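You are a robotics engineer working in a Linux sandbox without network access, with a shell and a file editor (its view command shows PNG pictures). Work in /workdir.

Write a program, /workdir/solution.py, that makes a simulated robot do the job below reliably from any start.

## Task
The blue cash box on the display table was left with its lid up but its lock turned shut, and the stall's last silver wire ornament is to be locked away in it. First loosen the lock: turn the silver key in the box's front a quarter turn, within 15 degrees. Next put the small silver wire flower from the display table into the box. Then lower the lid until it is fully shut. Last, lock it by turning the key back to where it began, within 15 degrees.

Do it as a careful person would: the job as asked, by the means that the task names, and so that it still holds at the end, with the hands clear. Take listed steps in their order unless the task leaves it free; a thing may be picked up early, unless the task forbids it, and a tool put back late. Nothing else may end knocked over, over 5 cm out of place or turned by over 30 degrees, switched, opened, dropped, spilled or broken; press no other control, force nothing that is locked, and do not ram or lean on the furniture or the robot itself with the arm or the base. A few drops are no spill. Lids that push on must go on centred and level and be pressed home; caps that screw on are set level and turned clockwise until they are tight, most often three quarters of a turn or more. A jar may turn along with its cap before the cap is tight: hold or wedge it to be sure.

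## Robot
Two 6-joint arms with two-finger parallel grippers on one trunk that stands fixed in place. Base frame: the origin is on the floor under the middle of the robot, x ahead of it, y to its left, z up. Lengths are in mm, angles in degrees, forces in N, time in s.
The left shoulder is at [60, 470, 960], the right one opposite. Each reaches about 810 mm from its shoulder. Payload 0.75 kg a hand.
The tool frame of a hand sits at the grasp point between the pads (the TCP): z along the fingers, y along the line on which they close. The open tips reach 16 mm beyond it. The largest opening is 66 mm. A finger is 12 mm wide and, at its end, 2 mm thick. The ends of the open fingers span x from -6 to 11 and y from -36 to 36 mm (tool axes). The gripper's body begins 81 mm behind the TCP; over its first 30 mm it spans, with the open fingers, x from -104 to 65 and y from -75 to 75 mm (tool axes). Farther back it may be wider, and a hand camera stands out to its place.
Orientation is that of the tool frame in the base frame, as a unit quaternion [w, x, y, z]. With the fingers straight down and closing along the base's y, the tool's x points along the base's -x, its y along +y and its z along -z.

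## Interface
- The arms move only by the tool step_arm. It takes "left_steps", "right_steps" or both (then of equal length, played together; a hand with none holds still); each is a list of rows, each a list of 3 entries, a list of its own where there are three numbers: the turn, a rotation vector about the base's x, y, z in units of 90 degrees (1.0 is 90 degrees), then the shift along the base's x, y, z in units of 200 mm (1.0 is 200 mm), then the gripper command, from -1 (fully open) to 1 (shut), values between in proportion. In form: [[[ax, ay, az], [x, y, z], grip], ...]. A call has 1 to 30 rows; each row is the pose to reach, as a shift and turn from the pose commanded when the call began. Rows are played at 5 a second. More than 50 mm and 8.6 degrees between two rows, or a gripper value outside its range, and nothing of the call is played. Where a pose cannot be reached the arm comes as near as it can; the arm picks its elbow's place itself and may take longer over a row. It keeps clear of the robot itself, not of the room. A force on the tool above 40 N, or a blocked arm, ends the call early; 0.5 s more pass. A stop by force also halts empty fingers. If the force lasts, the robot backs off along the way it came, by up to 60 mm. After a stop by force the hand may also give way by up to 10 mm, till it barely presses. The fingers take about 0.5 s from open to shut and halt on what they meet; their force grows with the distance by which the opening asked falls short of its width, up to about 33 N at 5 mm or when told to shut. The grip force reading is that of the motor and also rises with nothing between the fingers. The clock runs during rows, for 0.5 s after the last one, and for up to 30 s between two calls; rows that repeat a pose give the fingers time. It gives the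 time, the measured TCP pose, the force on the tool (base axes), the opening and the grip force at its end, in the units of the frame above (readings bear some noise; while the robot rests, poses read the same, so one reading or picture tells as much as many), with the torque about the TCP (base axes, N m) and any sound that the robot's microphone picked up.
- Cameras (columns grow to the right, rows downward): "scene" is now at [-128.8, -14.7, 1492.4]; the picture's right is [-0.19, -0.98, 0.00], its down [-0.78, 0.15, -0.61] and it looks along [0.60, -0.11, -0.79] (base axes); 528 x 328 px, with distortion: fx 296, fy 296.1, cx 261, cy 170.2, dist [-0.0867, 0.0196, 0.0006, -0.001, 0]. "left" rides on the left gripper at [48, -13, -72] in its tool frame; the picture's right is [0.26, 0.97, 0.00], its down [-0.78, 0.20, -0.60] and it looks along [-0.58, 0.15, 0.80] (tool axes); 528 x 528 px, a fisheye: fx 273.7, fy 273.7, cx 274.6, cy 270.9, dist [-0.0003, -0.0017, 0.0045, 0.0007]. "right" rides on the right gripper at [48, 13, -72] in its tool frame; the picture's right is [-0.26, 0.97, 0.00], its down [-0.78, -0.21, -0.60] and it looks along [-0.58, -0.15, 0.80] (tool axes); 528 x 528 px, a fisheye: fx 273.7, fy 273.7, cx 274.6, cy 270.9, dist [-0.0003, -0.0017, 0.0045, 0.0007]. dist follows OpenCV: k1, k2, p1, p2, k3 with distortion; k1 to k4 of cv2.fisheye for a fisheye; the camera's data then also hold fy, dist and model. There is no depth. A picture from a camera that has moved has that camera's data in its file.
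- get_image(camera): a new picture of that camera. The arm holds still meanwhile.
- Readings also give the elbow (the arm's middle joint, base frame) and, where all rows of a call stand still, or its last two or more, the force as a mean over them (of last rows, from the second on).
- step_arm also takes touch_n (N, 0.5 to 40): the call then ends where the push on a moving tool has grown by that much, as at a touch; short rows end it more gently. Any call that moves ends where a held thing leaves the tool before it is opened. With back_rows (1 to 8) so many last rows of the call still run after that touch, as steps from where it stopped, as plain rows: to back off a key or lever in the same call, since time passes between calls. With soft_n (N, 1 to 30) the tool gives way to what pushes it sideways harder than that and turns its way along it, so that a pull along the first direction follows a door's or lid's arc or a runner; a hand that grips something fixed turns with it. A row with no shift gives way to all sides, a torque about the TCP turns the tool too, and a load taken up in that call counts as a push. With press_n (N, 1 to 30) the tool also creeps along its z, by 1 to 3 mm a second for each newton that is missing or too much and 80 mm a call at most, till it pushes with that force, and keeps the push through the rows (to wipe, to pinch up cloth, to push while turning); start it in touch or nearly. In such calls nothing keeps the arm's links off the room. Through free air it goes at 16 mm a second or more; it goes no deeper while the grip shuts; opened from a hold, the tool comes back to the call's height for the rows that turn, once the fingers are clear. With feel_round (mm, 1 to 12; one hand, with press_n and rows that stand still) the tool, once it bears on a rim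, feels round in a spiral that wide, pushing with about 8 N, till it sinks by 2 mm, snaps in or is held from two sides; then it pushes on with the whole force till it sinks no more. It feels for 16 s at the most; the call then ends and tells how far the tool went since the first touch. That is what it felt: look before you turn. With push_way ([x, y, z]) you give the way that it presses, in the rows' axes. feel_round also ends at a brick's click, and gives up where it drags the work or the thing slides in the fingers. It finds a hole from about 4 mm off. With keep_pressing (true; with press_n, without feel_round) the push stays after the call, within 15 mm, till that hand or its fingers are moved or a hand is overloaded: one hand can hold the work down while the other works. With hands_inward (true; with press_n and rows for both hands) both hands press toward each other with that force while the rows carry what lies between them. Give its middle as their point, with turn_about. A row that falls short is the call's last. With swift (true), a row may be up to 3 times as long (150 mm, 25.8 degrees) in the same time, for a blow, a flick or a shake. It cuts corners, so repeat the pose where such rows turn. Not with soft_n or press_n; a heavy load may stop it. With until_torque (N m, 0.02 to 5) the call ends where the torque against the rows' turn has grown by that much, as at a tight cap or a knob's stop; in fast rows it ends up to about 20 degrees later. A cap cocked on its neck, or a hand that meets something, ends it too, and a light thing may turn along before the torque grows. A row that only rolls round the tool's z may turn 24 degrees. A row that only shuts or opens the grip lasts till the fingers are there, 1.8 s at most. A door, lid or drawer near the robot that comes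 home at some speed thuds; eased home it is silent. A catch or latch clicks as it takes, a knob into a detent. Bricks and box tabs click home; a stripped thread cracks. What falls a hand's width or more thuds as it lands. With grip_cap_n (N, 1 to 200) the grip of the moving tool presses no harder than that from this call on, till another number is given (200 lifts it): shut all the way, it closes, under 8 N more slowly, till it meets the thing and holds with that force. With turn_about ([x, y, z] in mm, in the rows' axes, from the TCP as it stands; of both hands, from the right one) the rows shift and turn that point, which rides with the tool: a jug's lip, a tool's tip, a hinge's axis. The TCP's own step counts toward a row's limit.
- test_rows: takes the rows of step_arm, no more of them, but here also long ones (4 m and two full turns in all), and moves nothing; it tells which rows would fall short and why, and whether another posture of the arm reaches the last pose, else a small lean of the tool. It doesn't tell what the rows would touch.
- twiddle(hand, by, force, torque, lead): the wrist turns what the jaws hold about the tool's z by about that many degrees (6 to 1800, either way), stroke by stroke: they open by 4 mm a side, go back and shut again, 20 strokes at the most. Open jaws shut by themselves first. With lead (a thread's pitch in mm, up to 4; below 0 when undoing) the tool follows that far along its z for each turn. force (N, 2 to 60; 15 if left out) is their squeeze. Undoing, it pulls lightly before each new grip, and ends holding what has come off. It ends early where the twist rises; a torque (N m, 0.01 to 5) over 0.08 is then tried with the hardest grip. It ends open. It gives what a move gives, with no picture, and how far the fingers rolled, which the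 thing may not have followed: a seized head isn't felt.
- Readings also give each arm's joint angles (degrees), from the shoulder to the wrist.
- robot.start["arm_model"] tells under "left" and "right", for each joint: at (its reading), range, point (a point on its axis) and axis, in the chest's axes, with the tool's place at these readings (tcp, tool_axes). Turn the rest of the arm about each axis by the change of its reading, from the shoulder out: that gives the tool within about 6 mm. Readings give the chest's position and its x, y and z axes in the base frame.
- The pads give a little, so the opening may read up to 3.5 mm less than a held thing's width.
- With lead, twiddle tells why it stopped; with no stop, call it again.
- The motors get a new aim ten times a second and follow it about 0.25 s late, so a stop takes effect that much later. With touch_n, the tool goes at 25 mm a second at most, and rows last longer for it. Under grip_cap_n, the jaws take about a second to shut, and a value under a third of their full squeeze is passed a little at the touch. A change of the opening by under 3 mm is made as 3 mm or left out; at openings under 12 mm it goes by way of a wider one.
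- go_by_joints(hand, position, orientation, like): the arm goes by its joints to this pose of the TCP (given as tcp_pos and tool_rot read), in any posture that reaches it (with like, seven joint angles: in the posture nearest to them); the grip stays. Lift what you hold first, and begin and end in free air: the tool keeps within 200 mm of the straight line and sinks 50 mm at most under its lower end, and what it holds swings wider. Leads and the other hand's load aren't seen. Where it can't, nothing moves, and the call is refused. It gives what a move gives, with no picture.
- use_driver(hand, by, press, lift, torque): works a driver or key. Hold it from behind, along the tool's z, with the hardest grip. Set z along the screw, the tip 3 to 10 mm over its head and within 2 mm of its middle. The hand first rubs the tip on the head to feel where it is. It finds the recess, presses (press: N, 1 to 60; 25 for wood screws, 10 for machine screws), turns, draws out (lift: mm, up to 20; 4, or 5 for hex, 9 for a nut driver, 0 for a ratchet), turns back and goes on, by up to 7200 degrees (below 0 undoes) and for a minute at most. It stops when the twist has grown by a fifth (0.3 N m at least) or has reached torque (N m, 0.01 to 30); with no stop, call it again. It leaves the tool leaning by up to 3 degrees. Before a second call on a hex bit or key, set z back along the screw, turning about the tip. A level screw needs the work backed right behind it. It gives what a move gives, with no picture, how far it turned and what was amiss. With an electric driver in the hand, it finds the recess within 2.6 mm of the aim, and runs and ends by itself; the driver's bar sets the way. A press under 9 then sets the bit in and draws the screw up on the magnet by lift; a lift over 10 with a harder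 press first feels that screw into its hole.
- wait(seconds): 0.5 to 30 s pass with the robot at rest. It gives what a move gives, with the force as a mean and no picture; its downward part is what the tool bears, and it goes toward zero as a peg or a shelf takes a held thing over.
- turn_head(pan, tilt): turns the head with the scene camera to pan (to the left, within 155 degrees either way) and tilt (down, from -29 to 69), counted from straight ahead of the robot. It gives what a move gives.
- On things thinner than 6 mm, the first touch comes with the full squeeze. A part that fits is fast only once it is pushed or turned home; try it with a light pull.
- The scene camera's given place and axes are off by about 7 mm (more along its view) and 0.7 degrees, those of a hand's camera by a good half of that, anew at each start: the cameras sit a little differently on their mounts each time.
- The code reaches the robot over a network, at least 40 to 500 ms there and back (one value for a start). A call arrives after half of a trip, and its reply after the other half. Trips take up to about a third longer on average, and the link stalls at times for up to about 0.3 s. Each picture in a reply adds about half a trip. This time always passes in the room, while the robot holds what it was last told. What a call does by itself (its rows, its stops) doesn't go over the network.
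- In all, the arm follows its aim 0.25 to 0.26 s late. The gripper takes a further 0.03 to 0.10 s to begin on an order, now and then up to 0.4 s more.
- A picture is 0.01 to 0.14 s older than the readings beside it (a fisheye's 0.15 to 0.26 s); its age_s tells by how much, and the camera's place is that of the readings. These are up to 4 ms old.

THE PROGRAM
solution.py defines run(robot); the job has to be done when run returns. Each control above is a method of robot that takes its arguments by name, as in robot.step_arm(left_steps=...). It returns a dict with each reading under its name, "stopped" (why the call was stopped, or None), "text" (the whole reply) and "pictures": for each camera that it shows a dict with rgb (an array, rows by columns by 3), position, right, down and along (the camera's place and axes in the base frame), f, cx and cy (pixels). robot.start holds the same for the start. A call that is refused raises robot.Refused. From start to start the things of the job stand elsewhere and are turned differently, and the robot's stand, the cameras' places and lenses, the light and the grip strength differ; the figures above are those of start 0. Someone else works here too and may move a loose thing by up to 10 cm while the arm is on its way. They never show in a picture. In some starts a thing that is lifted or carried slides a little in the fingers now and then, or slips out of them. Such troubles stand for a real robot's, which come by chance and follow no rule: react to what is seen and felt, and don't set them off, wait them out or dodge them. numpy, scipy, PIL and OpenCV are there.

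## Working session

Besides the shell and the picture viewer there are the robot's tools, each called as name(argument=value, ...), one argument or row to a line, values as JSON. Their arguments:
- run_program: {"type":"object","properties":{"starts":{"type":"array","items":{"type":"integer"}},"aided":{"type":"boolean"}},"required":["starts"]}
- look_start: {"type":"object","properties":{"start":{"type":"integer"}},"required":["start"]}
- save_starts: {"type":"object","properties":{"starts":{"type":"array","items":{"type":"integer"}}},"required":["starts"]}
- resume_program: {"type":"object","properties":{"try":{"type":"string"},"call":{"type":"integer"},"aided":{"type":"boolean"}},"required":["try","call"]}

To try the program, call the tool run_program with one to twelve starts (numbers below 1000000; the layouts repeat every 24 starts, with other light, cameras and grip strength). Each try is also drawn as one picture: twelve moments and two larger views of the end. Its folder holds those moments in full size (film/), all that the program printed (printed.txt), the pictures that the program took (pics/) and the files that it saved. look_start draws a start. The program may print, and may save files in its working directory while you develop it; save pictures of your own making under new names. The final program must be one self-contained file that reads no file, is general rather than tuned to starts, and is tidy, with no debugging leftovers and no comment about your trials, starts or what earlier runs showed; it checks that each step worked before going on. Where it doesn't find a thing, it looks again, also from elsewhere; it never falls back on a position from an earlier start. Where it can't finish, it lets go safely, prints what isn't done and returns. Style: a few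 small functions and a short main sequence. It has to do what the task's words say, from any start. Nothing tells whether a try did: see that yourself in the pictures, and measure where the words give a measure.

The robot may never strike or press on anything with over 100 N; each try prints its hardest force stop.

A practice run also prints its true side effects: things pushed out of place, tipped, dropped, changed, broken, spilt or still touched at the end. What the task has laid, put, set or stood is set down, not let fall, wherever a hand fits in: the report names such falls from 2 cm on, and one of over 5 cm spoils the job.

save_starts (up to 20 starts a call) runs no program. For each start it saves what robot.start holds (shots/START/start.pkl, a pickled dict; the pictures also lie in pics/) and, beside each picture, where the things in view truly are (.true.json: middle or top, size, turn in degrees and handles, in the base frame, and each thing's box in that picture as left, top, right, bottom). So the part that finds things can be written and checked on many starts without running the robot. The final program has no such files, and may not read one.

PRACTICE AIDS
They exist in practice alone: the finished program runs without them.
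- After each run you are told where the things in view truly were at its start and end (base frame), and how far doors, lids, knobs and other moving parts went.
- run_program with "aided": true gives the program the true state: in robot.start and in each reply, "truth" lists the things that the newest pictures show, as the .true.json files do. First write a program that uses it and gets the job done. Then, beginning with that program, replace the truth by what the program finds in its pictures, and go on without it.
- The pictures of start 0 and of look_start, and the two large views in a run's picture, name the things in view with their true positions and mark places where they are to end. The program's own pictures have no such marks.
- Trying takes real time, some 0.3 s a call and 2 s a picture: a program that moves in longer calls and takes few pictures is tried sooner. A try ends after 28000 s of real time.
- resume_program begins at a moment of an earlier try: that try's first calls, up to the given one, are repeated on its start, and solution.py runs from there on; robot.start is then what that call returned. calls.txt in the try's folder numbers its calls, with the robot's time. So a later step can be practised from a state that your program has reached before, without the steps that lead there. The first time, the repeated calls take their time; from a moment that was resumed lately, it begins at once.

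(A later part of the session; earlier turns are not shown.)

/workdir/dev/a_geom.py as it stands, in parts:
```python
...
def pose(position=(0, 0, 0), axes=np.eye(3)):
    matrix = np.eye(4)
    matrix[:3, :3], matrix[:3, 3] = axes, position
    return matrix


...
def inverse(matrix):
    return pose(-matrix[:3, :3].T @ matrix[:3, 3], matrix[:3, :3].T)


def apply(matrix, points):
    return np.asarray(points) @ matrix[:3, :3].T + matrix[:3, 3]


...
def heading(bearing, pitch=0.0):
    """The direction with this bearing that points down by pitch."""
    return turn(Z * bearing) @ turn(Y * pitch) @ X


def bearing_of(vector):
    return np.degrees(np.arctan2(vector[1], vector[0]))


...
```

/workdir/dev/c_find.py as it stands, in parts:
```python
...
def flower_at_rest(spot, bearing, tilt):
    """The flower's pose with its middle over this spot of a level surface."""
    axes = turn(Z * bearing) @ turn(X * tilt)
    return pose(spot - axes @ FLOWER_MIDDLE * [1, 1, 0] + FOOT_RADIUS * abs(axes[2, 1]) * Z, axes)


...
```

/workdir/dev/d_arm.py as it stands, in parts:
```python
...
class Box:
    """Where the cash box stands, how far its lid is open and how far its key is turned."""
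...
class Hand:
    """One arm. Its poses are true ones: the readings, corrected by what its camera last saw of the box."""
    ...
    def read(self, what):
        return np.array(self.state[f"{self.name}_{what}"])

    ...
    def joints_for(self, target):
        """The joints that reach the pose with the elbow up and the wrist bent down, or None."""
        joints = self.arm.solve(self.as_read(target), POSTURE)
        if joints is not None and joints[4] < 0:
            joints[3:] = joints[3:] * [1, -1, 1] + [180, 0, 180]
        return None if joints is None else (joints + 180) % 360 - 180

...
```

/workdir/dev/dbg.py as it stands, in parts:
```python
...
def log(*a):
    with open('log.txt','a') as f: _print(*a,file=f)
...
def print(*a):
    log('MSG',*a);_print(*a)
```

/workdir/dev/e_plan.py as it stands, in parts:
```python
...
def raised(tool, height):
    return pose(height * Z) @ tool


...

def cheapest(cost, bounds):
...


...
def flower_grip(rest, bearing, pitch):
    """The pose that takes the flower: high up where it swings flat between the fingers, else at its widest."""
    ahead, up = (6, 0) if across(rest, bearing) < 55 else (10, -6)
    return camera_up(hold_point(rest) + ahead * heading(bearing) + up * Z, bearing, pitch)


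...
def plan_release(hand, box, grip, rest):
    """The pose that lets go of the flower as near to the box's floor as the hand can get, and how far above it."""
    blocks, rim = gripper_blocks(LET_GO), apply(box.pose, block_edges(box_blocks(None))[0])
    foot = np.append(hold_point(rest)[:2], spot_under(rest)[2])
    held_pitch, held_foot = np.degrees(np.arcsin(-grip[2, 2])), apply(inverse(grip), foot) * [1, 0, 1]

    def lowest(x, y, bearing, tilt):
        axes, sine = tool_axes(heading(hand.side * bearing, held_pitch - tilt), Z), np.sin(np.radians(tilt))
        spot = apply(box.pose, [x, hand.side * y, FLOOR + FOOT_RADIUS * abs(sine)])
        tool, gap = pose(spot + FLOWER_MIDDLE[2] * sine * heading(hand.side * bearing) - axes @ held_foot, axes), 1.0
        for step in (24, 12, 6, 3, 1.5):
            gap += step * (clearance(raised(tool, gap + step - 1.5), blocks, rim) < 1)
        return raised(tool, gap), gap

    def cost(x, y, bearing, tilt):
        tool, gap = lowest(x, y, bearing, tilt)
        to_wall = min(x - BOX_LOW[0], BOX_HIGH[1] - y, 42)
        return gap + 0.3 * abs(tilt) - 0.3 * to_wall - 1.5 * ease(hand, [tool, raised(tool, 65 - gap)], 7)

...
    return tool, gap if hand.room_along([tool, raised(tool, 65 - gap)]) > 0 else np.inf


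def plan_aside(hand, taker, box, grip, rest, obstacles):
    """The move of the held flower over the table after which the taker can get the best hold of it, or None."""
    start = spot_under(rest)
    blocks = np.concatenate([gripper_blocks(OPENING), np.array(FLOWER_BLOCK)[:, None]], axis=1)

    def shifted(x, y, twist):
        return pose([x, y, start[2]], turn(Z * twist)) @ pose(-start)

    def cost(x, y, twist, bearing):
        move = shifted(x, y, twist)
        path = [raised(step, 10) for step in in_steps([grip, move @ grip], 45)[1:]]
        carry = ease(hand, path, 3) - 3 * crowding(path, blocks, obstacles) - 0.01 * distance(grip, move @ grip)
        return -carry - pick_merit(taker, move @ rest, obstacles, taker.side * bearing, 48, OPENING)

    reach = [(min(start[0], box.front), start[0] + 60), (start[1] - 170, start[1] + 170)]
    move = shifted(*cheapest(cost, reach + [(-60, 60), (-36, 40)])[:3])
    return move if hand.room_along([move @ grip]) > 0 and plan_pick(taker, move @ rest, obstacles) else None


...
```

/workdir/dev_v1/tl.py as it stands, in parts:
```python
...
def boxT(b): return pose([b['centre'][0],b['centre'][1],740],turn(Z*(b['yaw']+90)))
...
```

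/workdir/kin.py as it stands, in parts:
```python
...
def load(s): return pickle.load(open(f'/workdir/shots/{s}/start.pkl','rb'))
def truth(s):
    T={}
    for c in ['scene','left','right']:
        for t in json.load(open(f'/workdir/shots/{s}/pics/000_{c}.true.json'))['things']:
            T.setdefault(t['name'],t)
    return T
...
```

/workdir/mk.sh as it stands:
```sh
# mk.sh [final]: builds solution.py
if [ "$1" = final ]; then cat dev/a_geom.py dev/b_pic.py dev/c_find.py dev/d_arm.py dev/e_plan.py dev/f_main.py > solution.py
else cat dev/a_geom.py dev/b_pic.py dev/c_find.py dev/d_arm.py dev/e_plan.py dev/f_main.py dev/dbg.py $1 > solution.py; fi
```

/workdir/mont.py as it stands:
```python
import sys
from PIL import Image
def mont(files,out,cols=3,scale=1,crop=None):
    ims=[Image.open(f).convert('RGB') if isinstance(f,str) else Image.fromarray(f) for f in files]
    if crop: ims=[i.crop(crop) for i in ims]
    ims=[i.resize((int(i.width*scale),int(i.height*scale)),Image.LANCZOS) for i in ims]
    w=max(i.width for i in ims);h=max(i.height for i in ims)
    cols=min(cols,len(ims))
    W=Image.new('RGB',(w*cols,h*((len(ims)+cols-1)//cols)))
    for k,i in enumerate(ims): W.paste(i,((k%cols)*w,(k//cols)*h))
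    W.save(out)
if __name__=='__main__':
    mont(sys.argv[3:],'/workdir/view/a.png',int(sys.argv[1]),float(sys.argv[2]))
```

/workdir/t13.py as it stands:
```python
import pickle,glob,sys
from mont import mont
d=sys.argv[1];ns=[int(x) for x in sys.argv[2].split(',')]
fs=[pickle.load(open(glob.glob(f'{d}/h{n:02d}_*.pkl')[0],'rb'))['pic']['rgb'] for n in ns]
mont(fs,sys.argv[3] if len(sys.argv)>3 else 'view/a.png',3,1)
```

```bash
cd /workdir && python3 - <<'EOF'
s=open('dev/e_plan.py').read()
s=s.replace('''def cheapest(cost, bounds):
    return differential_evolution(lambda way: cost(*way), bounds, popsize=8, maxiter=24, seed=0, polish=False).x
''','''def cheapest(cost, bounds, guess):
    return differential_evolution(lambda way: cost(*way), bounds, x0=np.clip(guess, *np.transpose(bounds) + [[0.1], [-0.1]]),
                                  popsize=8, maxiter=24, seed=0, polish=False).x
''')
s=s.replace('''    tool, gap = lowest(*cheapest(cost, [(-56, 0), (58, 96), (-42, 25), (-14, min(22, held_pitch - 30))]))
''','''    bounds = [(-56, 0), (58, 96), (-42, 25), (-14, min(22, held_pitch - 30))]
    tool, gap = lowest(*cheapest(cost, bounds, [-55, 95, -30, held_pitch - 42]))
''')
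s=s.replace("reach + [(-60, 60), (-36, 40)])[:3])","reach + [(-60, 60), (-36, 40)], [*start[:2], 0, 0])[:3])")
open('dev/e_plan.py','w').write(s)
EOF
cat > t47.py <<'EOF'
for f in ('a_geom','b_pic','c_find','d_arm','e_plan','tl'): exec(open(f'/workdir/dev/{f}.py').read())
from kin import load,truth
np.set_printoptions(precision=0)
class R: pass
r=R();r.start=load(23);T=truth(23)
for d in (-8,0,8,16):
  B=pose(d*heading(45))@boxT(T['cash box'])@pose(-3*X)
  box=Box(r);box.pose=B;hand=Hand(r,'right',box)
  rest=flower_at_rest(np.array([609,-102,740.]),0,0)
  for pitch in (42,48,56,65):
    rl,gap=plan_release(hand,box,flower_grip(rest,0,pitch),rest)
    print(d,pitch,gap,apply(inverse(B),rl[:3,3]),round(bearing_of(rl[:3,2])),hand.joints_for(rl),hand.joints_for(raised(rl,50)))
EOF
python3 t47.py
```

```text
-8 42 11.5 [-52. -83.  51.] 33 [  40.   68.   43.  -19.   19. -158.] [  40.   62.   44.  -15.   23. -161.]
-8 48 8.5 [-53. -84.  50.] 33 [  40.   68.   40.  -14.   22. -162.] [  40.   63.   41.  -12.   27. -165.]
-8 56 5.5 [-53. -82.  50.] 33 [  40.   69.   40.  -13.   23. -163.] [  40.   63.   41.  -11.   27. -166.]
-8 65 5.5 [-61. -91.  52.] 34 [  39.   66.   43.   -9.   25. -168.] [  39.   61.   43.   -8.   29. -170.]
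0 42 14.5 [-60. -89.  54.] 34 [  40.   67.   43.  -13.   19. -164.] [  40.   62.   44.  -11.   24. -167.]
0 48 13.0 [-61. -92.  55.] 34 [  39.   66.   45.  -14.   18. -163.] [  39.   61.   46.  -11.   22. -166.]
0 56 10.0 [-61. -91.  55.] 34 [  39.   66.   45.  -14.   17. -163.] [  39.   61.   46.  -11.   22. -166.]
0 65 7.0 [-62. -91.  54.] 35 [  39.   68.   38.   -7.   27. -170.] [  39.   63.   38.   -6.   32. -171.]
8 42 16.0 [-61. -92.  56.] 33 [  40.   68.   43.  -20.   15. -157.] [  40.   62.   45.  -16.   19. -161.]
8 48 14.5 [-63. -92.  57.] 34 [  40.   67.   43.  -17.   16. -160.] [  40.   62.   45.  -14.   20. -164.]
8 56 11.5 [-62. -91.  56.] 34 [  39.   68.   43.  -16.   15. -162.] [  39.   62.   44.  -12.   20. -165.]
8 65 inf [-65. -95.  57.] 35 [  39.   70.   33.   -6.   30. -173.] [  39.   65.   33.   -5.   35. -173.]
16 42 19.0 [-66. -95.  59.] 36 [  39.   68.   42.   -9.   14. -170.] [  39.   62.   44.   -7.   18. -172.]
16 48 16.0 [-64. -94.  58.] 33 [  40.   69.   43.  -26.   13. -151.] [  40.   63.   44.  -20.   17. -157.]
16 56 13.0 [-66. -91.  58.] 41 [ 38.  69.  40.   8.  17. 170.] [ 38.  63.  42.   7.  21. 172.]
16 65 inf [-65. -94.  57.] 30 [  40.   77.   21.  -12.   37. -163.] [  40.   72.   21.  -11.   41. -165.]
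```

```bash
cd /workdir && python3 - <<'EOF'
s=open('dev/e_plan.py').read()
s=s.replace('''    return differential_evolution(lambda way: cost(*way), bounds, x0=np.clip(guess, *np.transpose(bounds) + [[0.1], [-0.1]]),
                                  popsize=8, maxiter=24, seed=0, polish=False).x
''','''    low, high = np.transpose(bounds)
    return differential_evolution(lambda way: cost(*way), bounds, x0=np.clip(guess, low + 0.1, high - 0.1),
                                  popsize=8, maxiter=24, seed=0, polish=False).x
''')
open('dev/e_plan.py','w').write(s)
EOF
sh mk.sh && python3 -c "import solution"
```

```text
(no output)
```

run_program(
  starts=[71,53,54,57,60,43,109,110,111,112,114,116],
  aided=true,
)

```text
start 71: the program ran to its end; ended at 378 s after 204 calls; force stops 1, the hardest at 40 N; side effects: cash box was pushed out of place; picture: runs/018_start71/film.png
truly, at the start (base frame, mm): cash box key middle [566.0, 51.0, 774.0], turned to 0.0 degrees (shut 0.0, open 90.0); wire flower middle [609.0, -102.0, 762.0], turned -111.0 degrees; cash box middle [641.0, 98.0, 768.0], turned -57.0 degrees; cash box lid middle [749.0, 168.0, 874.0], turned to 105.0 degrees (shut 0.0, open 105.0)
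truly, at the end (base frame, mm): cash box key middle [618.0, 49.0, 768.0], turned to 90.0 degrees (shut 0.0, open 90.0); wire flower middle [652.0, 144.0, 764.0], turned -164.0 degrees; cash box middle [692.0, 99.0, 768.0], turned -53.0 degrees; cash box lid middle [795.0, 176.0, 874.0], turned to 105.0 degrees (shut 0.0, open 105.0); potted pink roses middle [588.0, -250.0, 814.0], turned -90.0 degrees; black loop flower middle [614.0, -513.0, 836.0], turned -89.0 degrees; contact card bundle middle [612.0, -389.0, 773.0], turned -104.0 degrees; picture sign middle [664.0, -402.0, 826.0], turned -104.0 degrees
truly, parts that move: cash box key turns from 0 (shut) to 90 (open) degrees: 0 at the start, 0 to 90 on the way, 90 at the end; cash box lid turns from 0 (shut) to 105 (open) degrees: 105 at the start, 104.7 to 105 on the way, 105 at the end; card spinner carousel turns from 0 (shut) to 360 (open) degrees: 0.8 at the start, 0.8 to 17.3 on the way, 17.3 at the end
Unlocking the box: the box has been moved
Putting the flower in: the inside of the box is out of reach
Putting the flower in: the inside of the box is out of reach
Putting the flower in: the inside of the box is out of reach
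Putting the flower in: the flower is not in the box yet
Putting the flower in: the left hand was stopped (stopped in row 2 (left hand): the force on the tool passed its limit at 40 N (the readings are from after the stop); the commanded pose is now the measured one)
Shutting the lid: the lid is out of reach
Shutting the lid: the lid is out of reach
Shutting the lid: the lid is out of reach
Shutting the lid: the lid is out of reach
Shutting the lid: the lid is out of reach
Shutting the lid: the lid is out of reach
Shutting the lid: the lid is out of reach
Not done: Shutting the lid
Not done: Locking the box

start 53: the program ran to its end; ended at 194 s after 121 calls; force stops 0; side effects: none; picture: runs/018_start53/film.png
truly, at the start (base frame, mm): cash box key middle [502.0, 117.0, 774.0], turned to 0.0 degrees (shut 0.0, open 90.0); wire flower middle [620.0, -60.0, 762.0], turned 110.0 degrees; cash box middle [586.0, 145.0, 768.0], turned -70.0 degrees; cash box lid middle [707.0, 189.0, 874.0], turned to 105.0 degrees (shut 0.0, open 105.0); potted scarlet roses middle [585.0, 459.0, 813.0], turned -90.0 degrees; green flower card middle [775.0, 339.0, 1019.0], turned -90.0 degrees; pink flower card middle [799.0, 281.0, 1107.0], turned -90.0 degrees; purple flower card middle [775.0, 339.0, 1220.0], turned -90.0 degrees; potted pink roses middle [538.0, -200.0, 814.0], turned -90.0 degrees; big colourful bouquet middle [722.0, 598.0, 1005.0], turned -90.0 degrees
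truly, at the end (base frame, mm): cash box key middle [502.0, 116.0, 774.0], turned to 0.0 degrees (shut 0.0, open 90.0); cash box middle [586.0, 145.0, 768.0], turned -70.0 degrees; cash box lid middle [583.0, 144.0, 816.0], turned to -0.0 degrees (shut 0.0, open 105.0); black loop flower middle [563.0, -463.0, 836.0], turned -89.0 degrees; potted pink roses middle [537.0, -199.0, 814.0], turned -79.0 degrees; contact card bundle middle [561.0, -339.0, 773.0], turned -104.0 degrees; picture sign middle [614.0, -352.0, 826.0], turned -104.0 degrees; business card stand middle [561.0, -339.0, 760.0], turned -104.0 degrees; potted scarlet roses middle [585.0, 459.0, 813.0], turned -90.0 degrees
truly, parts that move: cash box key turns from 0 (shut) to 90 (open) degrees: 0 at the start, 0 to 90 on the way, 0 at the end; cash box lid turns from 0 (shut) to 105 (open) degrees: 105 at the start, -0 to 105 on the way, -0 at the end; card spinner carousel turns from 0 (shut) to 360 (open) degrees: 0 at the start, 0 to 0 on the way, 0 at the end
Putting the flower in: the flower is not in the box yet

start 54: the program ran to its end; ended at 211 s after 125 calls; force stops 0; side effects: none; picture: runs/018_start54/film.png
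truly, at the start (base frame, mm): wire flower middle [594.0, -158.0, 762.0], turned 78.0 degrees; cash box middle [578.0, 87.0, 768.0], turned -75.0 degrees; cash box lid middle [702.0, 121.0, 874.0], turned to 105.0 degrees (shut 0.0, open 105.0); potted pink roses middle [538.0, -250.0, 814.0], turned -90.0 degrees
truly, at the end (base frame, mm): cash box key middle [493.0, 64.0, 774.0], turned to 0.0 degrees (shut 0.0, open 90.0); cash box middle [579.0, 86.0, 768.0], turned -74.0 degrees; cash box lid middle [576.0, 85.0, 816.0], turned to -0.0 degrees (shut 0.0, open 105.0); potted pink roses middle [538.0, -250.0, 814.0], turned -90.0 degrees; black loop flower middle [563.0, -513.0, 836.0], turned -89.0 degrees; contact card bundle middle [561.0, -389.0, 773.0], turned -104.0 degrees; picture sign middle [614.0, -402.0, 826.0], turned -104.0 degrees; potted scarlet roses middle [585.0, 409.0, 813.0], turned -90.0 degrees; business card stand middle [561.0, -389.0, 760.0], turned -104.0 degrees
truly, parts that move: cash box lid turns from 0 (shut) to 105 (open) degrees: 105 at the start, -0 to 105 on the way, -0 at the end; cash box key turns from 0 (shut) to 90 (open) degrees: 0 at the start, 0 to 90 on the way, 0 at the end; card spinner carousel turns from 0 (shut) to 360 (open) degrees: 0 at the start, 0 to 0 on the way, 0 at the end
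Putting the flower in: the flower is not in the box yet

start 57: the program ran to its end; ended at 185 s after 113 calls; force stops 0; side effects: none; picture: runs/018_start57/film.png
truly, at the start (base frame, mm): cash box key middle [508.0, 77.0, 774.0], turned to 0.0 degrees (shut 0.0, open 90.0); wire flower middle [559.0, -94.0, 762.0], turned 92.0 degrees; cash box middle [593.0, 103.0, 768.0], turned -72.0 degrees; cash box lid middle [715.0, 144.0, 874.0], turned to 105.0 degrees (shut 0.0, open 105.0)
truly, at the end (base frame, mm): cash box key middle [531.0, 140.0, 774.0], turned to 0.0 degrees (shut 0.0, open 90.0); cash box middle [619.0, 157.0, 768.0], turned -78.0 degrees; cash box lid middle [615.0, 156.0, 816.0], turned to -0.0 degrees (shut 0.0, open 105.0); potted pink roses middle [538.0, -250.0, 814.0], turned -90.0 degrees; black loop flower middle [563.0, -513.0, 836.0], turned -89.0 degrees; contact card bundle middle [561.0, -389.0, 773.0], turned -104.0 degrees; picture sign middle [614.0, -402.0, 826.0], turned -104.0 degrees; potted scarlet roses middle [585.0, 409.0, 813.0], turned -90.0 degrees; business card stand middle [561.0, -389.0, 760.0], turned -104.0 degrees
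truly, parts that move: cash box key turns from 0 (shut) to 90 (open) degrees: 0 at the start, 0 to 90 on the way, 0 at the end; cash box lid turns from 0 (shut) to 105 (open) degrees: 105 at the start, -0 to 105 on the way, -0 at the end; card spinner carousel turns from 0 (shut) to 360 (open) degrees: -1.8 at the start, -17.8 to -1.8 on the way, -15.2 at the end
Unlocking the box: the box has been moved

start 60: the program ran to its end; ended at 137 s after 103 calls; force stops 0; side effects: none; picture: runs/018_start60/film.png
truly, at the start (base frame, mm): cash box key middle [518.0, 63.0, 774.0], turned to 0.0 degrees (shut 0.0, open 90.0); wire flower middle [527.0, -147.0, 762.0], turned 132.0 degrees; cash box middle [593.0, 110.0, 768.0], turned -56.0 degrees; cash box lid middle [700.0, 182.0, 874.0], turned to 105.0 degrees (shut 0.0, open 105.0); potted pink roses middle [538.0, -250.0, 814.0], turned -90.0 degrees
truly, at the end (base frame, mm): cash box key middle [521.0, 57.0, 774.0], turned to 0.0 degrees (shut 0.0, open 90.0); cash box middle [595.0, 106.0, 768.0], turned -55.0 degrees; cash box lid middle [592.0, 104.0, 816.0], turned to -0.0 degrees (shut 0.0, open 105.0); potted pink roses middle [538.0, -250.0, 814.0], turned -90.0 degrees; black loop flower middle [563.0, -513.0, 836.0], turned -89.0 degrees; contact card bundle middle [561.0, -389.0, 773.0], turned -104.0 degrees; picture sign middle [614.0, -402.0, 826.0], turned -104.0 degrees; potted scarlet roses middle [585.0, 409.0, 813.0], turned -90.0 degrees; business card stand middle [561.0, -389.0, 760.0], turned -104.0 degrees
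truly, parts that move: cash box key turns from 0 (shut) to 90 (open) degrees: 0 at the start, 0 to 89.8 on the way, 0 at the end; cash box lid turns from 0 (shut) to 105 (open) degrees: 105 at the start, -0 to 105 on the way, -0 at the end; card spinner carousel turns from 0 (shut) to 360 (open) degrees: 0 at the start, 0 to 0 on the way, 0 at the end

start 43: the program ran to its end; ended at 218 s after 121 calls; force stops 0; side effects: none; picture: runs/018_start43/film.png
truly, at the start (base frame, mm): cash box key middle [500.0, 120.0, 774.0], turned to 0.0 degrees (shut 0.0, open 90.0); wire flower middle [569.0, -99.0, 762.0], turned 92.0 degrees; cash box middle [582.0, 155.0, 768.0], turned -66.0 degrees; cash box lid middle [699.0, 208.0, 874.0], turned to 105.0 degrees (shut 0.0, open 105.0); potted pink roses middle [538.0, -200.0, 814.0], turned -90.0 degrees
truly, at the end (base frame, mm): cash box key middle [501.0, 119.0, 774.0], turned to 0.0 degrees (shut 0.0, open 90.0); wire flower middle [551.0, 209.0, 764.0], turned -149.0 degrees; cash box middle [582.0, 154.0, 768.0], turned -65.0 degrees; cash box lid middle [579.0, 153.0, 816.0], turned to -0.0 degrees (shut 0.0, open 105.0); black loop flower middle [564.0, -463.0, 836.0], turned -89.0 degrees; potted pink roses middle [538.0, -200.0, 814.0], turned -90.0 degrees; contact card bundle middle [562.0, -339.0, 773.0], turned -104.0 degrees; picture sign middle [614.0, -352.0, 826.0], turned -104.0 degrees; business card stand middle [562.0, -339.0, 760.0], turned -104.0 degrees; potted scarlet roses middle [585.0, 459.0, 813.0], turned -90.0 degrees; small clear bottle middle [584.0, -488.0, 789.0], turned -90.0 degrees
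truly, parts that move: cash box key turns from 0 (shut) to 90 (open) degrees: 0 at the start, 0 to 90 on the way, 0 at the end; cash box lid turns from 0 (shut) to 105 (open) degrees: 105 at the start, -0 to 105 on the way, -0 at the end; card spinner carousel turns from 0 (shut) to 360 (open) degrees: 0 at the start, 0 to 0 on the way, 0 at the end
Putting the flower in: the flower is not in the box yet

start 109: the program ran to its end; ended at 259 s after 156 calls; force stops 0; side effects: none; picture: runs/018_start109/film.png
truly, at the start (base frame, mm): cash box key middle [502.0, 117.0, 774.0], turned to 0.0 degrees (shut 0.0, open 90.0); wire flower middle [557.0, -111.0, 762.0], turned 89.0 degrees; cash box middle [586.0, 145.0, 768.0], turned -70.0 degrees; cash box lid middle [707.0, 189.0, 874.0], turned to 105.0 degrees (shut 0.0, open 105.0); potted pink roses middle [538.0, -200.0, 814.0], turned -90.0 degrees
truly, at the end (base frame, mm): cash box key middle [524.0, 112.0, 768.0], turned to 89.6 degrees (shut 0.0, open 90.0); wire flower middle [618.0, -10.0, 762.0], turned -171.0 degrees; cash box middle [607.0, 145.0, 768.0], turned -65.0 degrees; cash box lid middle [723.0, 201.0, 874.0], turned to 105.0 degrees (shut 0.0, open 105.0); black loop flower middle [564.0, -463.0, 836.0], turned -89.0 degrees; potted pink roses middle [538.0, -200.0, 814.0], turned -90.0 degrees; contact card bundle middle [562.0, -339.0, 773.0], turned -104.0 degrees; picture sign middle [614.0, -352.0, 826.0], turned -104.0 degrees; business card stand middle [562.0, -339.0, 760.0], turned -104.0 degrees; potted scarlet roses middle [585.0, 459.0, 813.0], turned -90.0 degrees
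truly, parts that move: cash box key turns from 0 (shut) to 90 (open) degrees: 0 at the start, 0 to 89.6 on the way, 89.6 at the end; cash box lid turns from 0 (shut) to 105 (open) degrees: 105 at the start, 105 to 105 on the way, 105 at the end; card spinner carousel turns from 0 (shut) to 360 (open) degrees: 0 at the start, 0 to 0 on the way, 0 at the end
Putting the flower in: the flower is not in the box yet
Putting the flower in: the flower is not where it was
Putting the flower in: the flower is not where it was
Putting the flower in: the box is nowhere to be seen
Putting the flower in: the flower is not where it was
Putting the flower in: the flower is not where it was
Putting the flower in: the flower is not where it was
Not done: Putting the flower in
Not done: Shutting the lid
Not done: Locking the box

start 110: the program ran to its end; ended at 144 s after 99 calls; force stops 0; side effects: none; picture: runs/018_start110/film.png
truly, at the start (base frame, mm): cash box key middle [502.0, 67.0, 774.0], turned to 0.0 degrees (shut 0.0, open 90.0); wire flower middle [564.0, -121.0, 762.0], turned 132.0 degrees; cash box middle [586.0, 95.0, 768.0], turned -70.0 degrees; cash box lid middle [707.0, 139.0, 874.0], turned to 105.0 degrees (shut 0.0, open 105.0); potted scarlet roses middle [585.0, 409.0, 813.0], turned -90.0 degrees; potted pink roses middle [538.0, -250.0, 814.0], turned -90.0 degrees; green flower card middle [775.0, 289.0, 1019.0], turned -90.0 degrees; pink flower card middle [799.0, 231.0, 1107.0], turned -90.0 degrees; purple flower card middle [775.0, 289.0, 1220.0], turned -90.0 degrees
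truly, at the end (base frame, mm): cash box key middle [504.0, 66.0, 774.0], turned to 0.2 degrees (shut 0.0, open 90.0); cash box middle [588.0, 95.0, 768.0], turned -70.0 degrees; cash box lid middle [585.0, 94.0, 816.0], turned to -0.0 degrees (shut 0.0, open 105.0); potted pink roses middle [538.0, -250.0, 814.0], turned -90.0 degrees; black loop flower middle [564.0, -513.0, 836.0], turned -89.0 degrees; contact card bundle middle [562.0, -389.0, 773.0], turned -104.0 degrees; picture sign middle [614.0, -402.0, 826.0], turned -104.0 degrees; potted scarlet roses middle [585.0, 409.0, 813.0], turned -90.0 degrees; business card stand middle [562.0, -389.0, 760.0], turned -104.0 degrees
truly, parts that move: cash box key turns from 0 (shut) to 90 (open) degrees: 0 at the start, 0 to 90 on the way, 0.2 at the end; cash box lid turns from 0 (shut) to 105 (open) degrees: 105 at the start, -0 to 105 on the way, -0 at the end; card spinner carousel turns from 0 (shut) to 360 (open) degrees: 0 at the start, 0 to 0 on the way, 0 at the end

start 111: the program ran to its end; ended at 154 s after 97 calls; force stops 0; side effects: none; picture: runs/018_start111/film.png
truly, at the start (base frame, mm): cash box key middle [502.0, 67.0, 774.0], turned to 0.0 degrees (shut 0.0, open 90.0); wire flower middle [542.0, -121.0, 762.0], turned 11.0 degrees; cash box middle [586.0, 95.0, 768.0], turned -70.0 degrees; cash box lid middle [707.0, 139.0, 874.0], turned to 105.0 degrees (shut 0.0, open 105.0); potted scarlet roses middle [585.0, 409.0, 813.0], turned -90.0 degrees; green flower card middle [775.0, 289.0, 1019.0], turned -90.0 degrees; potted pink roses middle [538.0, -250.0, 814.0], turned -90.0 degrees; pink flower card middle [799.0, 231.0, 1107.0],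 turned -90.0 degrees
truly, at the end (base frame, mm): cash box key middle [503.0, 66.0, 774.0], turned to 0.0 degrees (shut 0.0, open 90.0); cash box middle [587.0, 95.0, 768.0], turned -70.0 degrees; cash box lid middle [583.0, 94.0, 816.0], turned to -0.0 degrees (shut 0.0, open 105.0); potted pink roses middle [538.0, -250.0, 814.0], turned -90.0 degrees; black loop flower middle [564.0, -513.0, 836.0], turned -89.0 degrees; contact card bundle middle [562.0, -389.0, 773.0], turned -104.0 degrees; picture sign middle [614.0, -402.0, 826.0], turned -104.0 degrees; potted scarlet roses middle [585.0, 409.0, 813.0], turned -90.0 degrees; business card stand middle [562.0, -389.0, 760.0], turned -104.0 degrees
truly, parts that move: cash box key turns from 0 (shut) to 90 (open) degrees: 0 at the start, 0 to 90 on the way, 0 at the end; cash box lid turns from 0 (shut) to 105 (open) degrees: 105 at the start, -0 to 105 on the way, -0 at the end; card spinner carousel turns from 0 (shut) to 360 (open) degrees: 0 at the start, 0 to 0 on the way, 0 at the end

start 112: the program ran to its end; ended at 179 s after 113 calls; force stops 0; side effects: none; picture: runs/018_start112/film.png
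truly, at the start (base frame, mm): cash box key middle [481.0, 130.0, 774.0], turned to 0.0 degrees (shut 0.0, open 90.0); wire flower middle [530.0, -74.0, 762.0], turned -66.0 degrees; cash box middle [568.0, 147.0, 768.0], turned -78.0 degrees; cash box lid middle [694.0, 174.0, 874.0], turned to 105.0 degrees (shut 0.0, open 105.0); potted pink roses middle [538.0, -250.0, 814.0], turned -90.0 degrees
truly, at the end (base frame, mm): cash box key middle [482.0, 130.0, 774.0], turned to 0.0 degrees (shut 0.0, open 90.0); cash box middle [569.0, 148.0, 768.0], turned -77.0 degrees; cash box lid middle [566.0, 147.0, 816.0], turned to -0.0 degrees (shut 0.0, open 105.0); potted pink roses middle [538.0, -250.0, 814.0], turned -90.0 degrees; black loop flower middle [563.0, -513.0, 836.0], turned -89.0 degrees; contact card bundle middle [561.0, -389.0, 773.0], turned -104.0 degrees; picture sign middle [614.0, -402.0, 826.0], turned -104.0 degrees; business card stand middle [561.0, -389.0, 760.0], turned -104.0 degrees; potted scarlet roses middle [585.0, 409.0, 813.0], turned -90.0 degrees
truly, parts that move: cash box key turns from 0 (shut) to 90 (open) degrees: 0 at the start, 0 to 90 on the way, 0 at the end; cash box lid turns from 0 (shut) to 105 (open) degrees: 105 at the start, -0 to 105 on the way, -0 at the end; card spinner carousel turns from 0 (shut) to 360 (open) degrees: 0 at the start, 0 to 0 on the way, 0 at the end
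Putting the flower in: the flower is not where it was

start 114: the program ran to its end; ended at 137 s after 103 calls; force stops 0; side effects: cash box was pushed out of place; picture: runs/018_start114/film.png
truly, at the start (base frame, mm): cash box key middle [502.0, 67.0, 774.0], turned to 0.0 degrees (shut 0.0, open 90.0); wire flower middle [597.0, -115.0, 762.0], turned 16.0 degrees; cash box middle [586.0, 95.0, 768.0], turned -70.0 degrees; cash box lid middle [707.0, 139.0, 874.0], turned to 105.0 degrees (shut 0.0, open 105.0); potted pink roses middle [538.0, -250.0, 814.0], turned -90.0 degrees
truly, at the end (base frame, mm): cash box key middle [440.0, 46.0, 774.0], turned to 0.0 degrees (shut 0.0, open 90.0); cash box middle [517.0, 89.0, 768.0], turned -60.0 degrees; cash box lid middle [514.0, 87.0, 816.0], turned to -0.0 degrees (shut 0.0, open 105.0); potted pink roses middle [538.0, -250.0, 814.0], turned -90.0 degrees; black loop flower middle [563.0, -513.0, 836.0], turned -89.0 degrees; contact card bundle middle [561.0, -389.0, 773.0], turned -104.0 degrees; picture sign middle [614.0, -402.0, 826.0], turned -104.0 degrees; business card stand middle [561.0, -389.0, 760.0], turned -104.0 degrees; potted scarlet roses middle [585.0, 409.0, 813.0], turned -90.0 degrees
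truly, parts that move: cash box key turns from 0 (shut) to 90 (open) degrees: 0 at the start, 0 to 89.7 on the way, 0 at the end; cash box lid turns from 0 (shut) to 105 (open) degrees: 105 at the start, -0 to 105 on the way, -0 at the end; card spinner carousel turns from 0 (shut) to 360 (open) degrees: 0 at the start, 0 to 0 on the way, 0 at the end

start 116: the program ran to its end; ended at 78 s after 67 calls; force stops 0; side effects: none; picture: runs/018_start116/film.png
truly, at the start (base frame, mm): cash box key middle [508.0, 86.0, 774.0], turned to 0.0 degrees (shut 0.0, open 90.0); wire flower middle [539.0, -134.0, 762.0], turned 61.0 degrees; cash box middle [586.0, 128.0, 768.0], turned -60.0 degrees; cash box lid middle [698.0, 192.0, 874.0], turned to 105.0 degrees (shut 0.0, open 105.0); potted pink roses middle [538.0, -250.0, 814.0], turned -90.0 degrees
truly, at the end (base frame, mm): cash box key middle [507.0, 88.0, 768.0], turned to 89.5 degrees (shut 0.0, open 90.0); wire flower middle [539.0, -134.0, 762.0], turned 61.0 degrees; cash box middle [586.0, 128.0, 768.0], turned -60.0 degrees; cash box lid middle [698.0, 192.0, 874.0], turned to 105.0 degrees (shut 0.0, open 105.0); potted pink roses middle [538.0, -250.0, 814.0], turned -90.0 degrees; black loop flower middle [563.0, -513.0, 836.0], turned -89.0 degrees; contact card bundle middle [561.0, -389.0, 773.0], turned -104.0 degrees; picture sign middle [614.0, -402.0, 826.0], turned -104.0 degrees; potted scarlet roses middle [585.0, 409.0, 813.0], turned -90.0 degrees; business card stand middle [561.0, -389.0, 760.0], turned -104.0 degrees
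truly, parts that move: cash box key turns from 0 (shut) to 90 (open) degrees: 0 at the start, 0 to 89.5 on the way, 89.5 at the end; cash box lid turns from 0 (shut) to 105 (open) degrees: 105 at the start, 105 to 105 on the way, 105 at the end
Putting the flower in: the flower is nowhere to be seen
Putting the flower in: the flower is nowhere to be seen
Putting the flower in: the flower is nowhere to be seen
Putting the flower in: the flower is nowhere to be seen
Putting the flower in: the flower is nowhere to be seen
Putting the flower in: the flower is nowhere to be seen
Putting the flower in: the flower is nowhere to be seen
Not done: Putting the flower in
Not done: Shutting the lid
Not done: Locking the box
```

```bash
cd /workdir && cat > lg.sh <<'EOF'
# lg.sh RUN: brief log;  lf.sh full
grep -v "step_arm\|go_by\|  fit\|seam" runs/$1/log.txt | sed 's/np\.\(float64\|int64\)//g; s/array//g; s/\.0\b//g' | cut -c1-170
EOF
cat > lf.sh <<'EOF'
sed 's/np\.\(float64\|int64\)//g; s/array//g; s/step_arm//; s/box-rel//; s/ M \[[^]]*\]//; s/\.0\b//g' runs/$1/log.txt | grep -n "" | sed -n "$2p" | cut -c1-190
EOF
sh lf.sh 018_start116 30,70; echo; sh lf.sh 018_start114 1,200 | grep "TRUTH\|>\|photo" | cut -c1-150
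```

```text
30:  [25.9] l    [-122.1    1.2   34.5] q [ 60.  63.  56. -57.  71. -65.] w 30 0 F [-11.  20.   7.]  
31:  [27] l    [-123.5    0.4   36. ] q [ 60.  63.  56. -57.  71. -65.] w 30 0 F [-4.  9. -2.]  
32:  [29.4] l  {'grip_cap_n': 15}  [-123.6    0.1   36.4] q [ 60.  63.  56. -57.  71. -65.] w 2.3 14.1 F [  8. -17.   0.]  
33:  [33.7] l  {'until_torque': 0.4}  [-122.3   -0.8   42.4] q [ 60.  63.  54. -57.  73.   0.] w 9.4 14.7 F [-5. 12.  4.]  
34:  [34.7] l  {'until_torque': 0.4}  [-122.3   -0.8   41.5] q [ 60.  63.  54. -57.  73.   8.] w 9.7 15.2 F [-7. 16.  5.]  
35:  [36.2] l  {'until_torque': 0.4}  [-122.1   -0.4   41.1] q [ 60.  64.  54. -57.  73.  16.] w 10.1 13.5 F [-8. 17.  4.]  
36:  [37.3] l  {'until_torque': 0.4}  [-122.2   -0.1   38.9] q [ 60.  64.  53. -57.  74.  24.] w 10.3 14.4 F [-13.  21.   5.]  ['heard: click']
37:  [38.5] l  {'grip_cap_n': 200}  [-122.5   -0.5   38.6] q [ 60.  64.  53. -57.  73.  24.] w 30 0.1 F [-1.  1.  2.]  
38:  [39.7] l    [-153.3    0.5   58.7] q [ 64.  62.  54. -56.  77.  24.] w 30 0.1 F [ 2. -2. -8.]  
39:  [41.5] l    [-208.6   25.6  171.7] q [ 70.  46.  62. -53.  86.  21.] w 30 0.1 F [  8. -20.  -5.]  
40:  [43.5] l go_by_joints   [-192.9  294.2  303. ] q [ 38. -14. 108.  -0.  87.  37.] w 30 0.1 F [ 9. -8.  3.]  
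41:  [44.7] l  {'grip_cap_n': 200}  [-193.5  295.2  302.6] q [ 38. -14. 108.   0.  87.  37.] w 65.9 0 F [ 9. -8.  3.]  
42:  locate False (([594.8, 135.2, 740. ]), (29.2)) 105
43:  locate True (([1266.5, 1075.6,  740. ]), (44.7)) 105
44:MSG Putting the flower in: the flower is nowhere to be seen
45:  locate False (([1266.5, 1075.6,  740. ]), (44.7)) 105
46:  locate True (([1266. , 1077.3,  740. ]), (43.9)) 105
47:MSG Putting the flower in: the flower is nowhere to be seen
48:  locate False (([1266. , 1077.3,  740. ]), (43.9)) 105
49:  locate True (([1267.4, 1078.8,  740. ]), (44.6)) 105
50:MSG Putting the flower in: the flower is nowhere to be seen
51:  locate False (([1267.4, 1078.8,  740. ]), (44.6)) 105
52:  locate True (([1268.5, 1078.9,  740. ]), (44)) 105
53:MSG Putting the flower in: the flower is nowhere to be seen
54:  locate False (([1268.5, 1078.9,  740. ]), (44)) 105
55:  locate True (([1269.4, 1079.7,  740. ]), (44.8)) 105
56:MSG Putting the flower in: the flower is nowhere to be seen
57:  locate False (([1269.4, 1079.7,  740. ]), (44.8)) 105
58:  locate True (([1271.4, 1081.5,  740. ]), (45)) 105
59:MSG Putting the flower in: the flower is nowhere to be seen
60:  locate False (([1271.4, 1081.5,  740. ]), (45)) 105
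61:  locate True (([1271.2, 1081.8,  740. ]), (44.9)) 105
62:MSG Putting the flower in: the flower is nowhere to be seen
63:MSG Not done: Putting the flower in
64:MSG Not done: Shutting the lid
65:MSG Not done: Locking the box

4:  > plan_key ('left', (0, 39)) (0.1s)
6:  photo 1
7:    TRUTH {'ox key': [0], 'flower': [[597, -115, 762], 16, 0], 'sh box': [[586, 95, 768], -70, 0], 'ox lid': [105], ' roses': [[585, 409, 813], -90,
12:  photo 2
13:    TRUTH {'ox key': [0], 'flower': [[597, -115, 762], 16, 0], 'sh box': [[586, 95, 768], -70, 0], 'ox lid': [105], ' roses': [[585, 409, 813], -90
18:  photo 3
19:    TRUTH {'ox key': [0], 'flower': [[597, -115, 762], 16, 0], 'sh box': [[586, 95, 768], -70, 0], 'ox lid': [105], ' roses': [[585, 409, 813], -90
25:  photo 4
26:    TRUTH {'ox key': [0], 'flower': [[597, -115, 762], 16, 0], 'sh box': [[586, 95, 768], -70, 0], 'ox lid': [105], ' roses': [[585, 409, 813], -90
42:  photo 5
43:    TRUTH {'ox key': [89.4], 'flower': [[597, -115, 762], 16, 0], 'sh box': [[586, 95, 768], -70, 0], 'ox lid': [105], ' roses': [[585, 409, 813], 
46:  > find_flower (([ 593.7, -117.9,  740. ]), 15, 1, 0.81) (2.3s)
48:  photo 6
49:    TRUTH {'ox key': [89.4], 'flower': [[597, -115, 762], 16, 0], 'sh box': [[586, 95, 768], -70, 0], 'ox lid': [105], ' roses': [[538, -250, 814],
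51:  > plan_pick [10. 65. 66.] (2.0s)
54:  photo 7
55:    TRUTH {'ox key': [89.4], 'flower': [[597, -115, 762], 16, 0], 'sh box': [[586, 95, 768], -70, 0], 'ox lid': [105], ' roses': [[538, -250, 814],
56:  > find_flower (([ 591.3, -119.2,  743. ]), 15, 1, 0.86) (0.2s)
58:  photo 8
59:    TRUTH {'ox key': [89.4], 'flower': [[597, -115, 762], 16, 0], 'sh box': [[586, 95, 768], -70, 0], 'ox lid': [105], ' roses': [[538, -250, 814],
60:  > find_flower (([ 592.5, -118.9,  740. ]), 15, 1, 0.87) (0.3s)
62:  photo 9
63:    TRUTH {'ox key': [89.4], 'flower': [[597, -115, 762], 16, 0], 'sh box': [[586, 95, 768], -70, 0], 'ox lid': [105], ' roses': [[538, -250, 814],
64:  > find_flower (([ 591.1, -118.6,  737. ]), 11, 1, 0.84) (0.2s)
67:  > plan_release (([567.4,  -2.7, 787. ]), 29, 52, (1)) (3.0s)
70:  photo 10
71:    TRUTH {'ox key': [89.4], 'flower': [[564, -6, 861], 34, 12], 'sh box': [[586, 95, 768], -70, 0], 'ox lid': [105], ' roses': [[538, -250, 814], 
77:  photo 11
78:    TRUTH {'ox key': [89.4], 'flower': [[572, 8, 841], 34, 13], 'sh box': [[586, 95, 768], -70, 0], 'ox lid': [105], ' roses': [[538, -250, 814], -
83:  photo 12
84:    TRUTH {'ox key': [89.4], 'flower': [[577, 3, 771], 33, 13], 'sh box': [[586, 95, 768], -70, 0], 'ox lid': [105], ' roses': [[538, -250, 814], -
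88:  photo 13
89:    TRUTH {'ox key': [89.5], 'flower': [[581, 5, 764], 33, 0], 'sh box': [[586, 95, 768], -70, 0], 'ox lid': [105], ' roses': [[538, -250, 814], -9
92:  > wire_inside 430 (0.0s)
96:  > plan_lid ((13, 102, -30, 48), -5) (0.3s)
99:  photo 14
100:    TRUTH {'ox key': [89.5], 'flower': [[581, 5, 764], 33, 0], 'sh box': [[586, 95, 768], -70, 0], 'ox lid': [105], ' roses': [[585, 409, 813], -9
105:  photo 15
106:    TRUTH {'ox key': [89.5], 'flower': [[581, 5, 764], 33, 0], 'sh box': [[586, 95, 768], -70, 0], 'ox lid': [105], ' roses': [[585, 409, 813], -9
111:  photo 16
112:    TRUTH {'ox key': [89.5], 'flower': [[581, 5, 764], 33, 0], 'sh box': [[586, 95, 768], -70, 0], 'ox lid': [105], ' roses': [[585, 409, 813], -9
114:  photo 17
115:    TRUTH {'ox key': [89.6], 'flower': [[581, 5, 764], 33, 0], 'sh box': [[586, 95, 768], -70, 0], 'ox lid': [6.4], ' roses': [[538, -250, 814], -
120:  photo 18
121:    TRUTH {'ox key': [89.7], 'flower': [[527, -4, 764], 44, 0], 'sh box': [[515, 86, 768], -59, 0], 'ox lid': [-0], ' roses': [[585, 409, 813], -9
135:  > plan_key ('right', (0, 39)) (0.2s)
137:  photo 19
138:    TRUTH {'ox key': [89.7], 'sh box': [[515, 86, 768], -59, 0], 'ox lid': [-0], ' roses': [[585, 409, 813], -90, 0]}
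145:  photo 20
146:    TRUTH {'ox key': [89.7], 'sh box': [[515, 86, 768], -59, 0], 'ox lid': [-0], ' roses': [[585, 409, 813], -90, 0]}
152:  photo 21
153:    TRUTH {'ox key': [89.7], 'sh box': [[515, 86, 768], -59, 0], 'ox lid': [-0], ' roses': [[585, 409, 813], -90, 0]}
160:  photo 22
161:    TRUTH {'ox key': [89.7], 'sh box': [[515, 86, 768], -59, 0], 'ox lid': [-0], ' roses': [[585, 409, 813], -90, 0]}
```

```bash
cd /workdir && sh lf.sh 018_start114 94,134; sh lf.sh 018_start116 1,10; ls runs/018_start116/pics | head -30; python3 t13.py runs/018_start114 16,17,18
```

```text
94:  [80.1] r go_by_joints   [-415.8 -269.3  302.9] q [ 38. -14. 108.  -0.  87.  38.] w 66 0 F [10.  9.  3.]  
95:  locate True (([586.7,  93.1, 740. ]), (19.2)) 105
96:  > plan_lid ((13, 102, -30, 48), -5) (0.3s)
97:  [83.9] l go_by_joints   [ 77.9 135.4 262.5] q [ 25.  24.  76. -14.  41. -21.] w 66 0.1 F [-18.   8.  -3.]  
98:  [84.7] l    [ 88.6 129.9 263.6] q [ 25.  26.  74. -15.  40. -21.] w 66 0.1 F [-19.   9.  -2.]  
99:  photo 14
100:    TRUTH {'ox key': [89.5], 'flower': [[581, 5, 764], 33, 0], 'sh box': [[586, 95, 768], -70, 0], 'ox lid': [105], ' roses': [[585, 409, 813], -90, 0]}
101:    fit [ 1.   9.   2.7  3.7  0.9 -6.1] 102 0.77
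102:    fit [ 1.3  8.4  2.1  3.5  0.8 -6.1] 98 0.74
103:  [86] l    [ 89.7 128.4 264.1] q [ 27.  25.  78. -22.  36. -19.] w 66 0.1 F [ 22. -11.   2.]  
104:  [87.1] l    [115.9 116.2 227.8] q [ 26.  32.  73. -23.  33. -19.] w 66 0.1 F [-19.   8.   0.]  
105:  photo 15
106:    TRUTH {'ox key': [89.5], 'flower': [[581, 5, 764], 33, 0], 'sh box': [[586, 95, 768], -70, 0], 'ox lid': [105], ' roses': [[585, 409, 813], -90, 0]}
107:    fit [ 3.5 -3.1 -8.7 -2.6 -1.3 -0.5] 98 0.74
108:    fit [ 3.7 -3.4 -8.9 -2.7 -1.3 -0.6] 96 0.73
109:  [88.2] l    [117.8 113.5 227. ] q [ 25.  36.  66. -17.  38. -25.] w 66 0 F [-22.   9.  -3.]  
110:  [89.7] l    [145.8  96.5 188.3] q [ 24.  46.  55. -16.  40. -27.] w 66 0.1 F [-23.  10.  -1.]  
111:  photo 16
112:    TRUTH {'ox key': [89.5], 'flower': [[581, 5, 764], 33, 0], 'sh box': [[586, 95, 768], -70, 0], 'ox lid': [105], ' roses': [[585, 409, 813], -90, 0]}
113:  [95.6] l    [-63.1  27.1 106.9] q [ 55.  48.  79. -80.  56.  24.] w 66 0 F [-7. 12.  4.]  
114:  photo 17
115:    TRUTH {'ox key': [89.6], 'flower': [[581, 5, 764], 33, 0], 'sh box': [[586, 95, 768], -70, 0], 'ox lid': [6.4], ' roses': [[538, -250, 814], -90, 0]}
116:  [97.4] l    [-85.3  27.9  99.9] q [ 58.  49.  78. -77.  60.  25.] w 66 0 F [-9. 19.  5.]  
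117:  [98.9] l    [-86.5  23.4  99.2] q [ 58.  50.  77. -79.  60.  26.] w 64.5 0.1 F [-13.  23.  16.]  
118:  [101.1] l    [-103.8   24.6   98.8] q [ 60.  50.  79. -79.  62.  30.] w 62.8 0 F [ 20. -12.  14.]  
119:  [102] l    [-172.6   28.1   96.9] q [ 68.  47.  83. -73.  65.  30.] w 66 0.1 F [  8. -16. -10.]  ['heard: thud']
120:  photo 18
121:    TRUTH {'ox key': [89.7], 'flower': [[527, -4, 764], 44, 0], 'sh box': [[515, 86, 768], -59, 0], 'ox lid': [-0], ' roses': [[585, 409, 813], -90, 0]}
122:    seam 38 0.97
123:    fit [ 0.2 17.8  0.1 -2.9  0.   6.2] 37 0.27
124:    seam 38 0.97
125:    fit [ 0.1 17.1 -0.1 -3.2  0.1  6.2] 37 0.27
126:  locate True (([511.8,  84.2, 740. ]), (29.2)) 0
127:    seam 31 0.9
128:    fit [ 1.3  0.3 21.4 -1.8  0.1  0.2] 58 0.76
129:    seam 30 0.87
130:    fit [-1.7  0.4 22.9 -1.6  0.3  0.2] 56 0.75
131:    seam 31 0.87
132:  [104.9] l    [-106.1   38.3  192.9] q [ 71.  34.  84. -67.  72.  19.] w 66 0.1 F [  6. -14.  -6.]  
133:  [106.9] l go_by_joints   [-95.7 297.9 303.3] q [ 38. -14. 108.  -0.  87.  37.] w 66 0 F [ 12. -10.   4.]  
134:  locate True (([514.7,  84.6, 740. ]), (29.6)) 0
1:  [2.1] l    [ 279.7  301.4 1056.2] q [ 38. -16. 108.  -0.  88.  38.] w 65.9 0.1 F [ 8. -8.  5.]  
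2:  [3.8] r go_by_joints   [ 281.1 -297.8 1042.9] q [ 38. -14. 108.   0.  87.  38.] w 65.9 0 F [10.  9.  5.]  
3:  locate False False 105
4:  locate False False 105
5:  locate False False 105
6:  locate True (([594.8, 135.2, 740. ]), (29.2)) 105
7:  > plan_key ('left', (0, 39)) (0.1s)
8:  [18.3] l go_by_joints   [-207.3    4.2  138.3] q [ 67.  51.  58. -51.  84. -72.] w 65.9 0.1 F [-9. 21.  3.]  
9:  photo 1
10:    TRUTH {'ox key': [0], 'flower': [[539, -134, 762], 61, 0], 'sh box': [[586, 128, 768], -60, 0], 'ox lid': [105], ' roses': [[585, 409, 813], -90, 0]}
000_left.json
000_left.png
000_right.json
000_right.png
000_scene.json
000_scene.png
005_scene.json
005_scene.png
007_scene.json
007_scene.png
009_scene.json
009_scene.png
011_scene.json
011_scene.png
013_left.json
013_left.png
014_scene.json
014_scene.png
017_left.json
017_left.png
019_left.json
019_left.png
022_left.json
022_left.png
039_scene.json
039_scene.png
041_scene.json
041_scene.png
042_scene.json
042_scene.png
```

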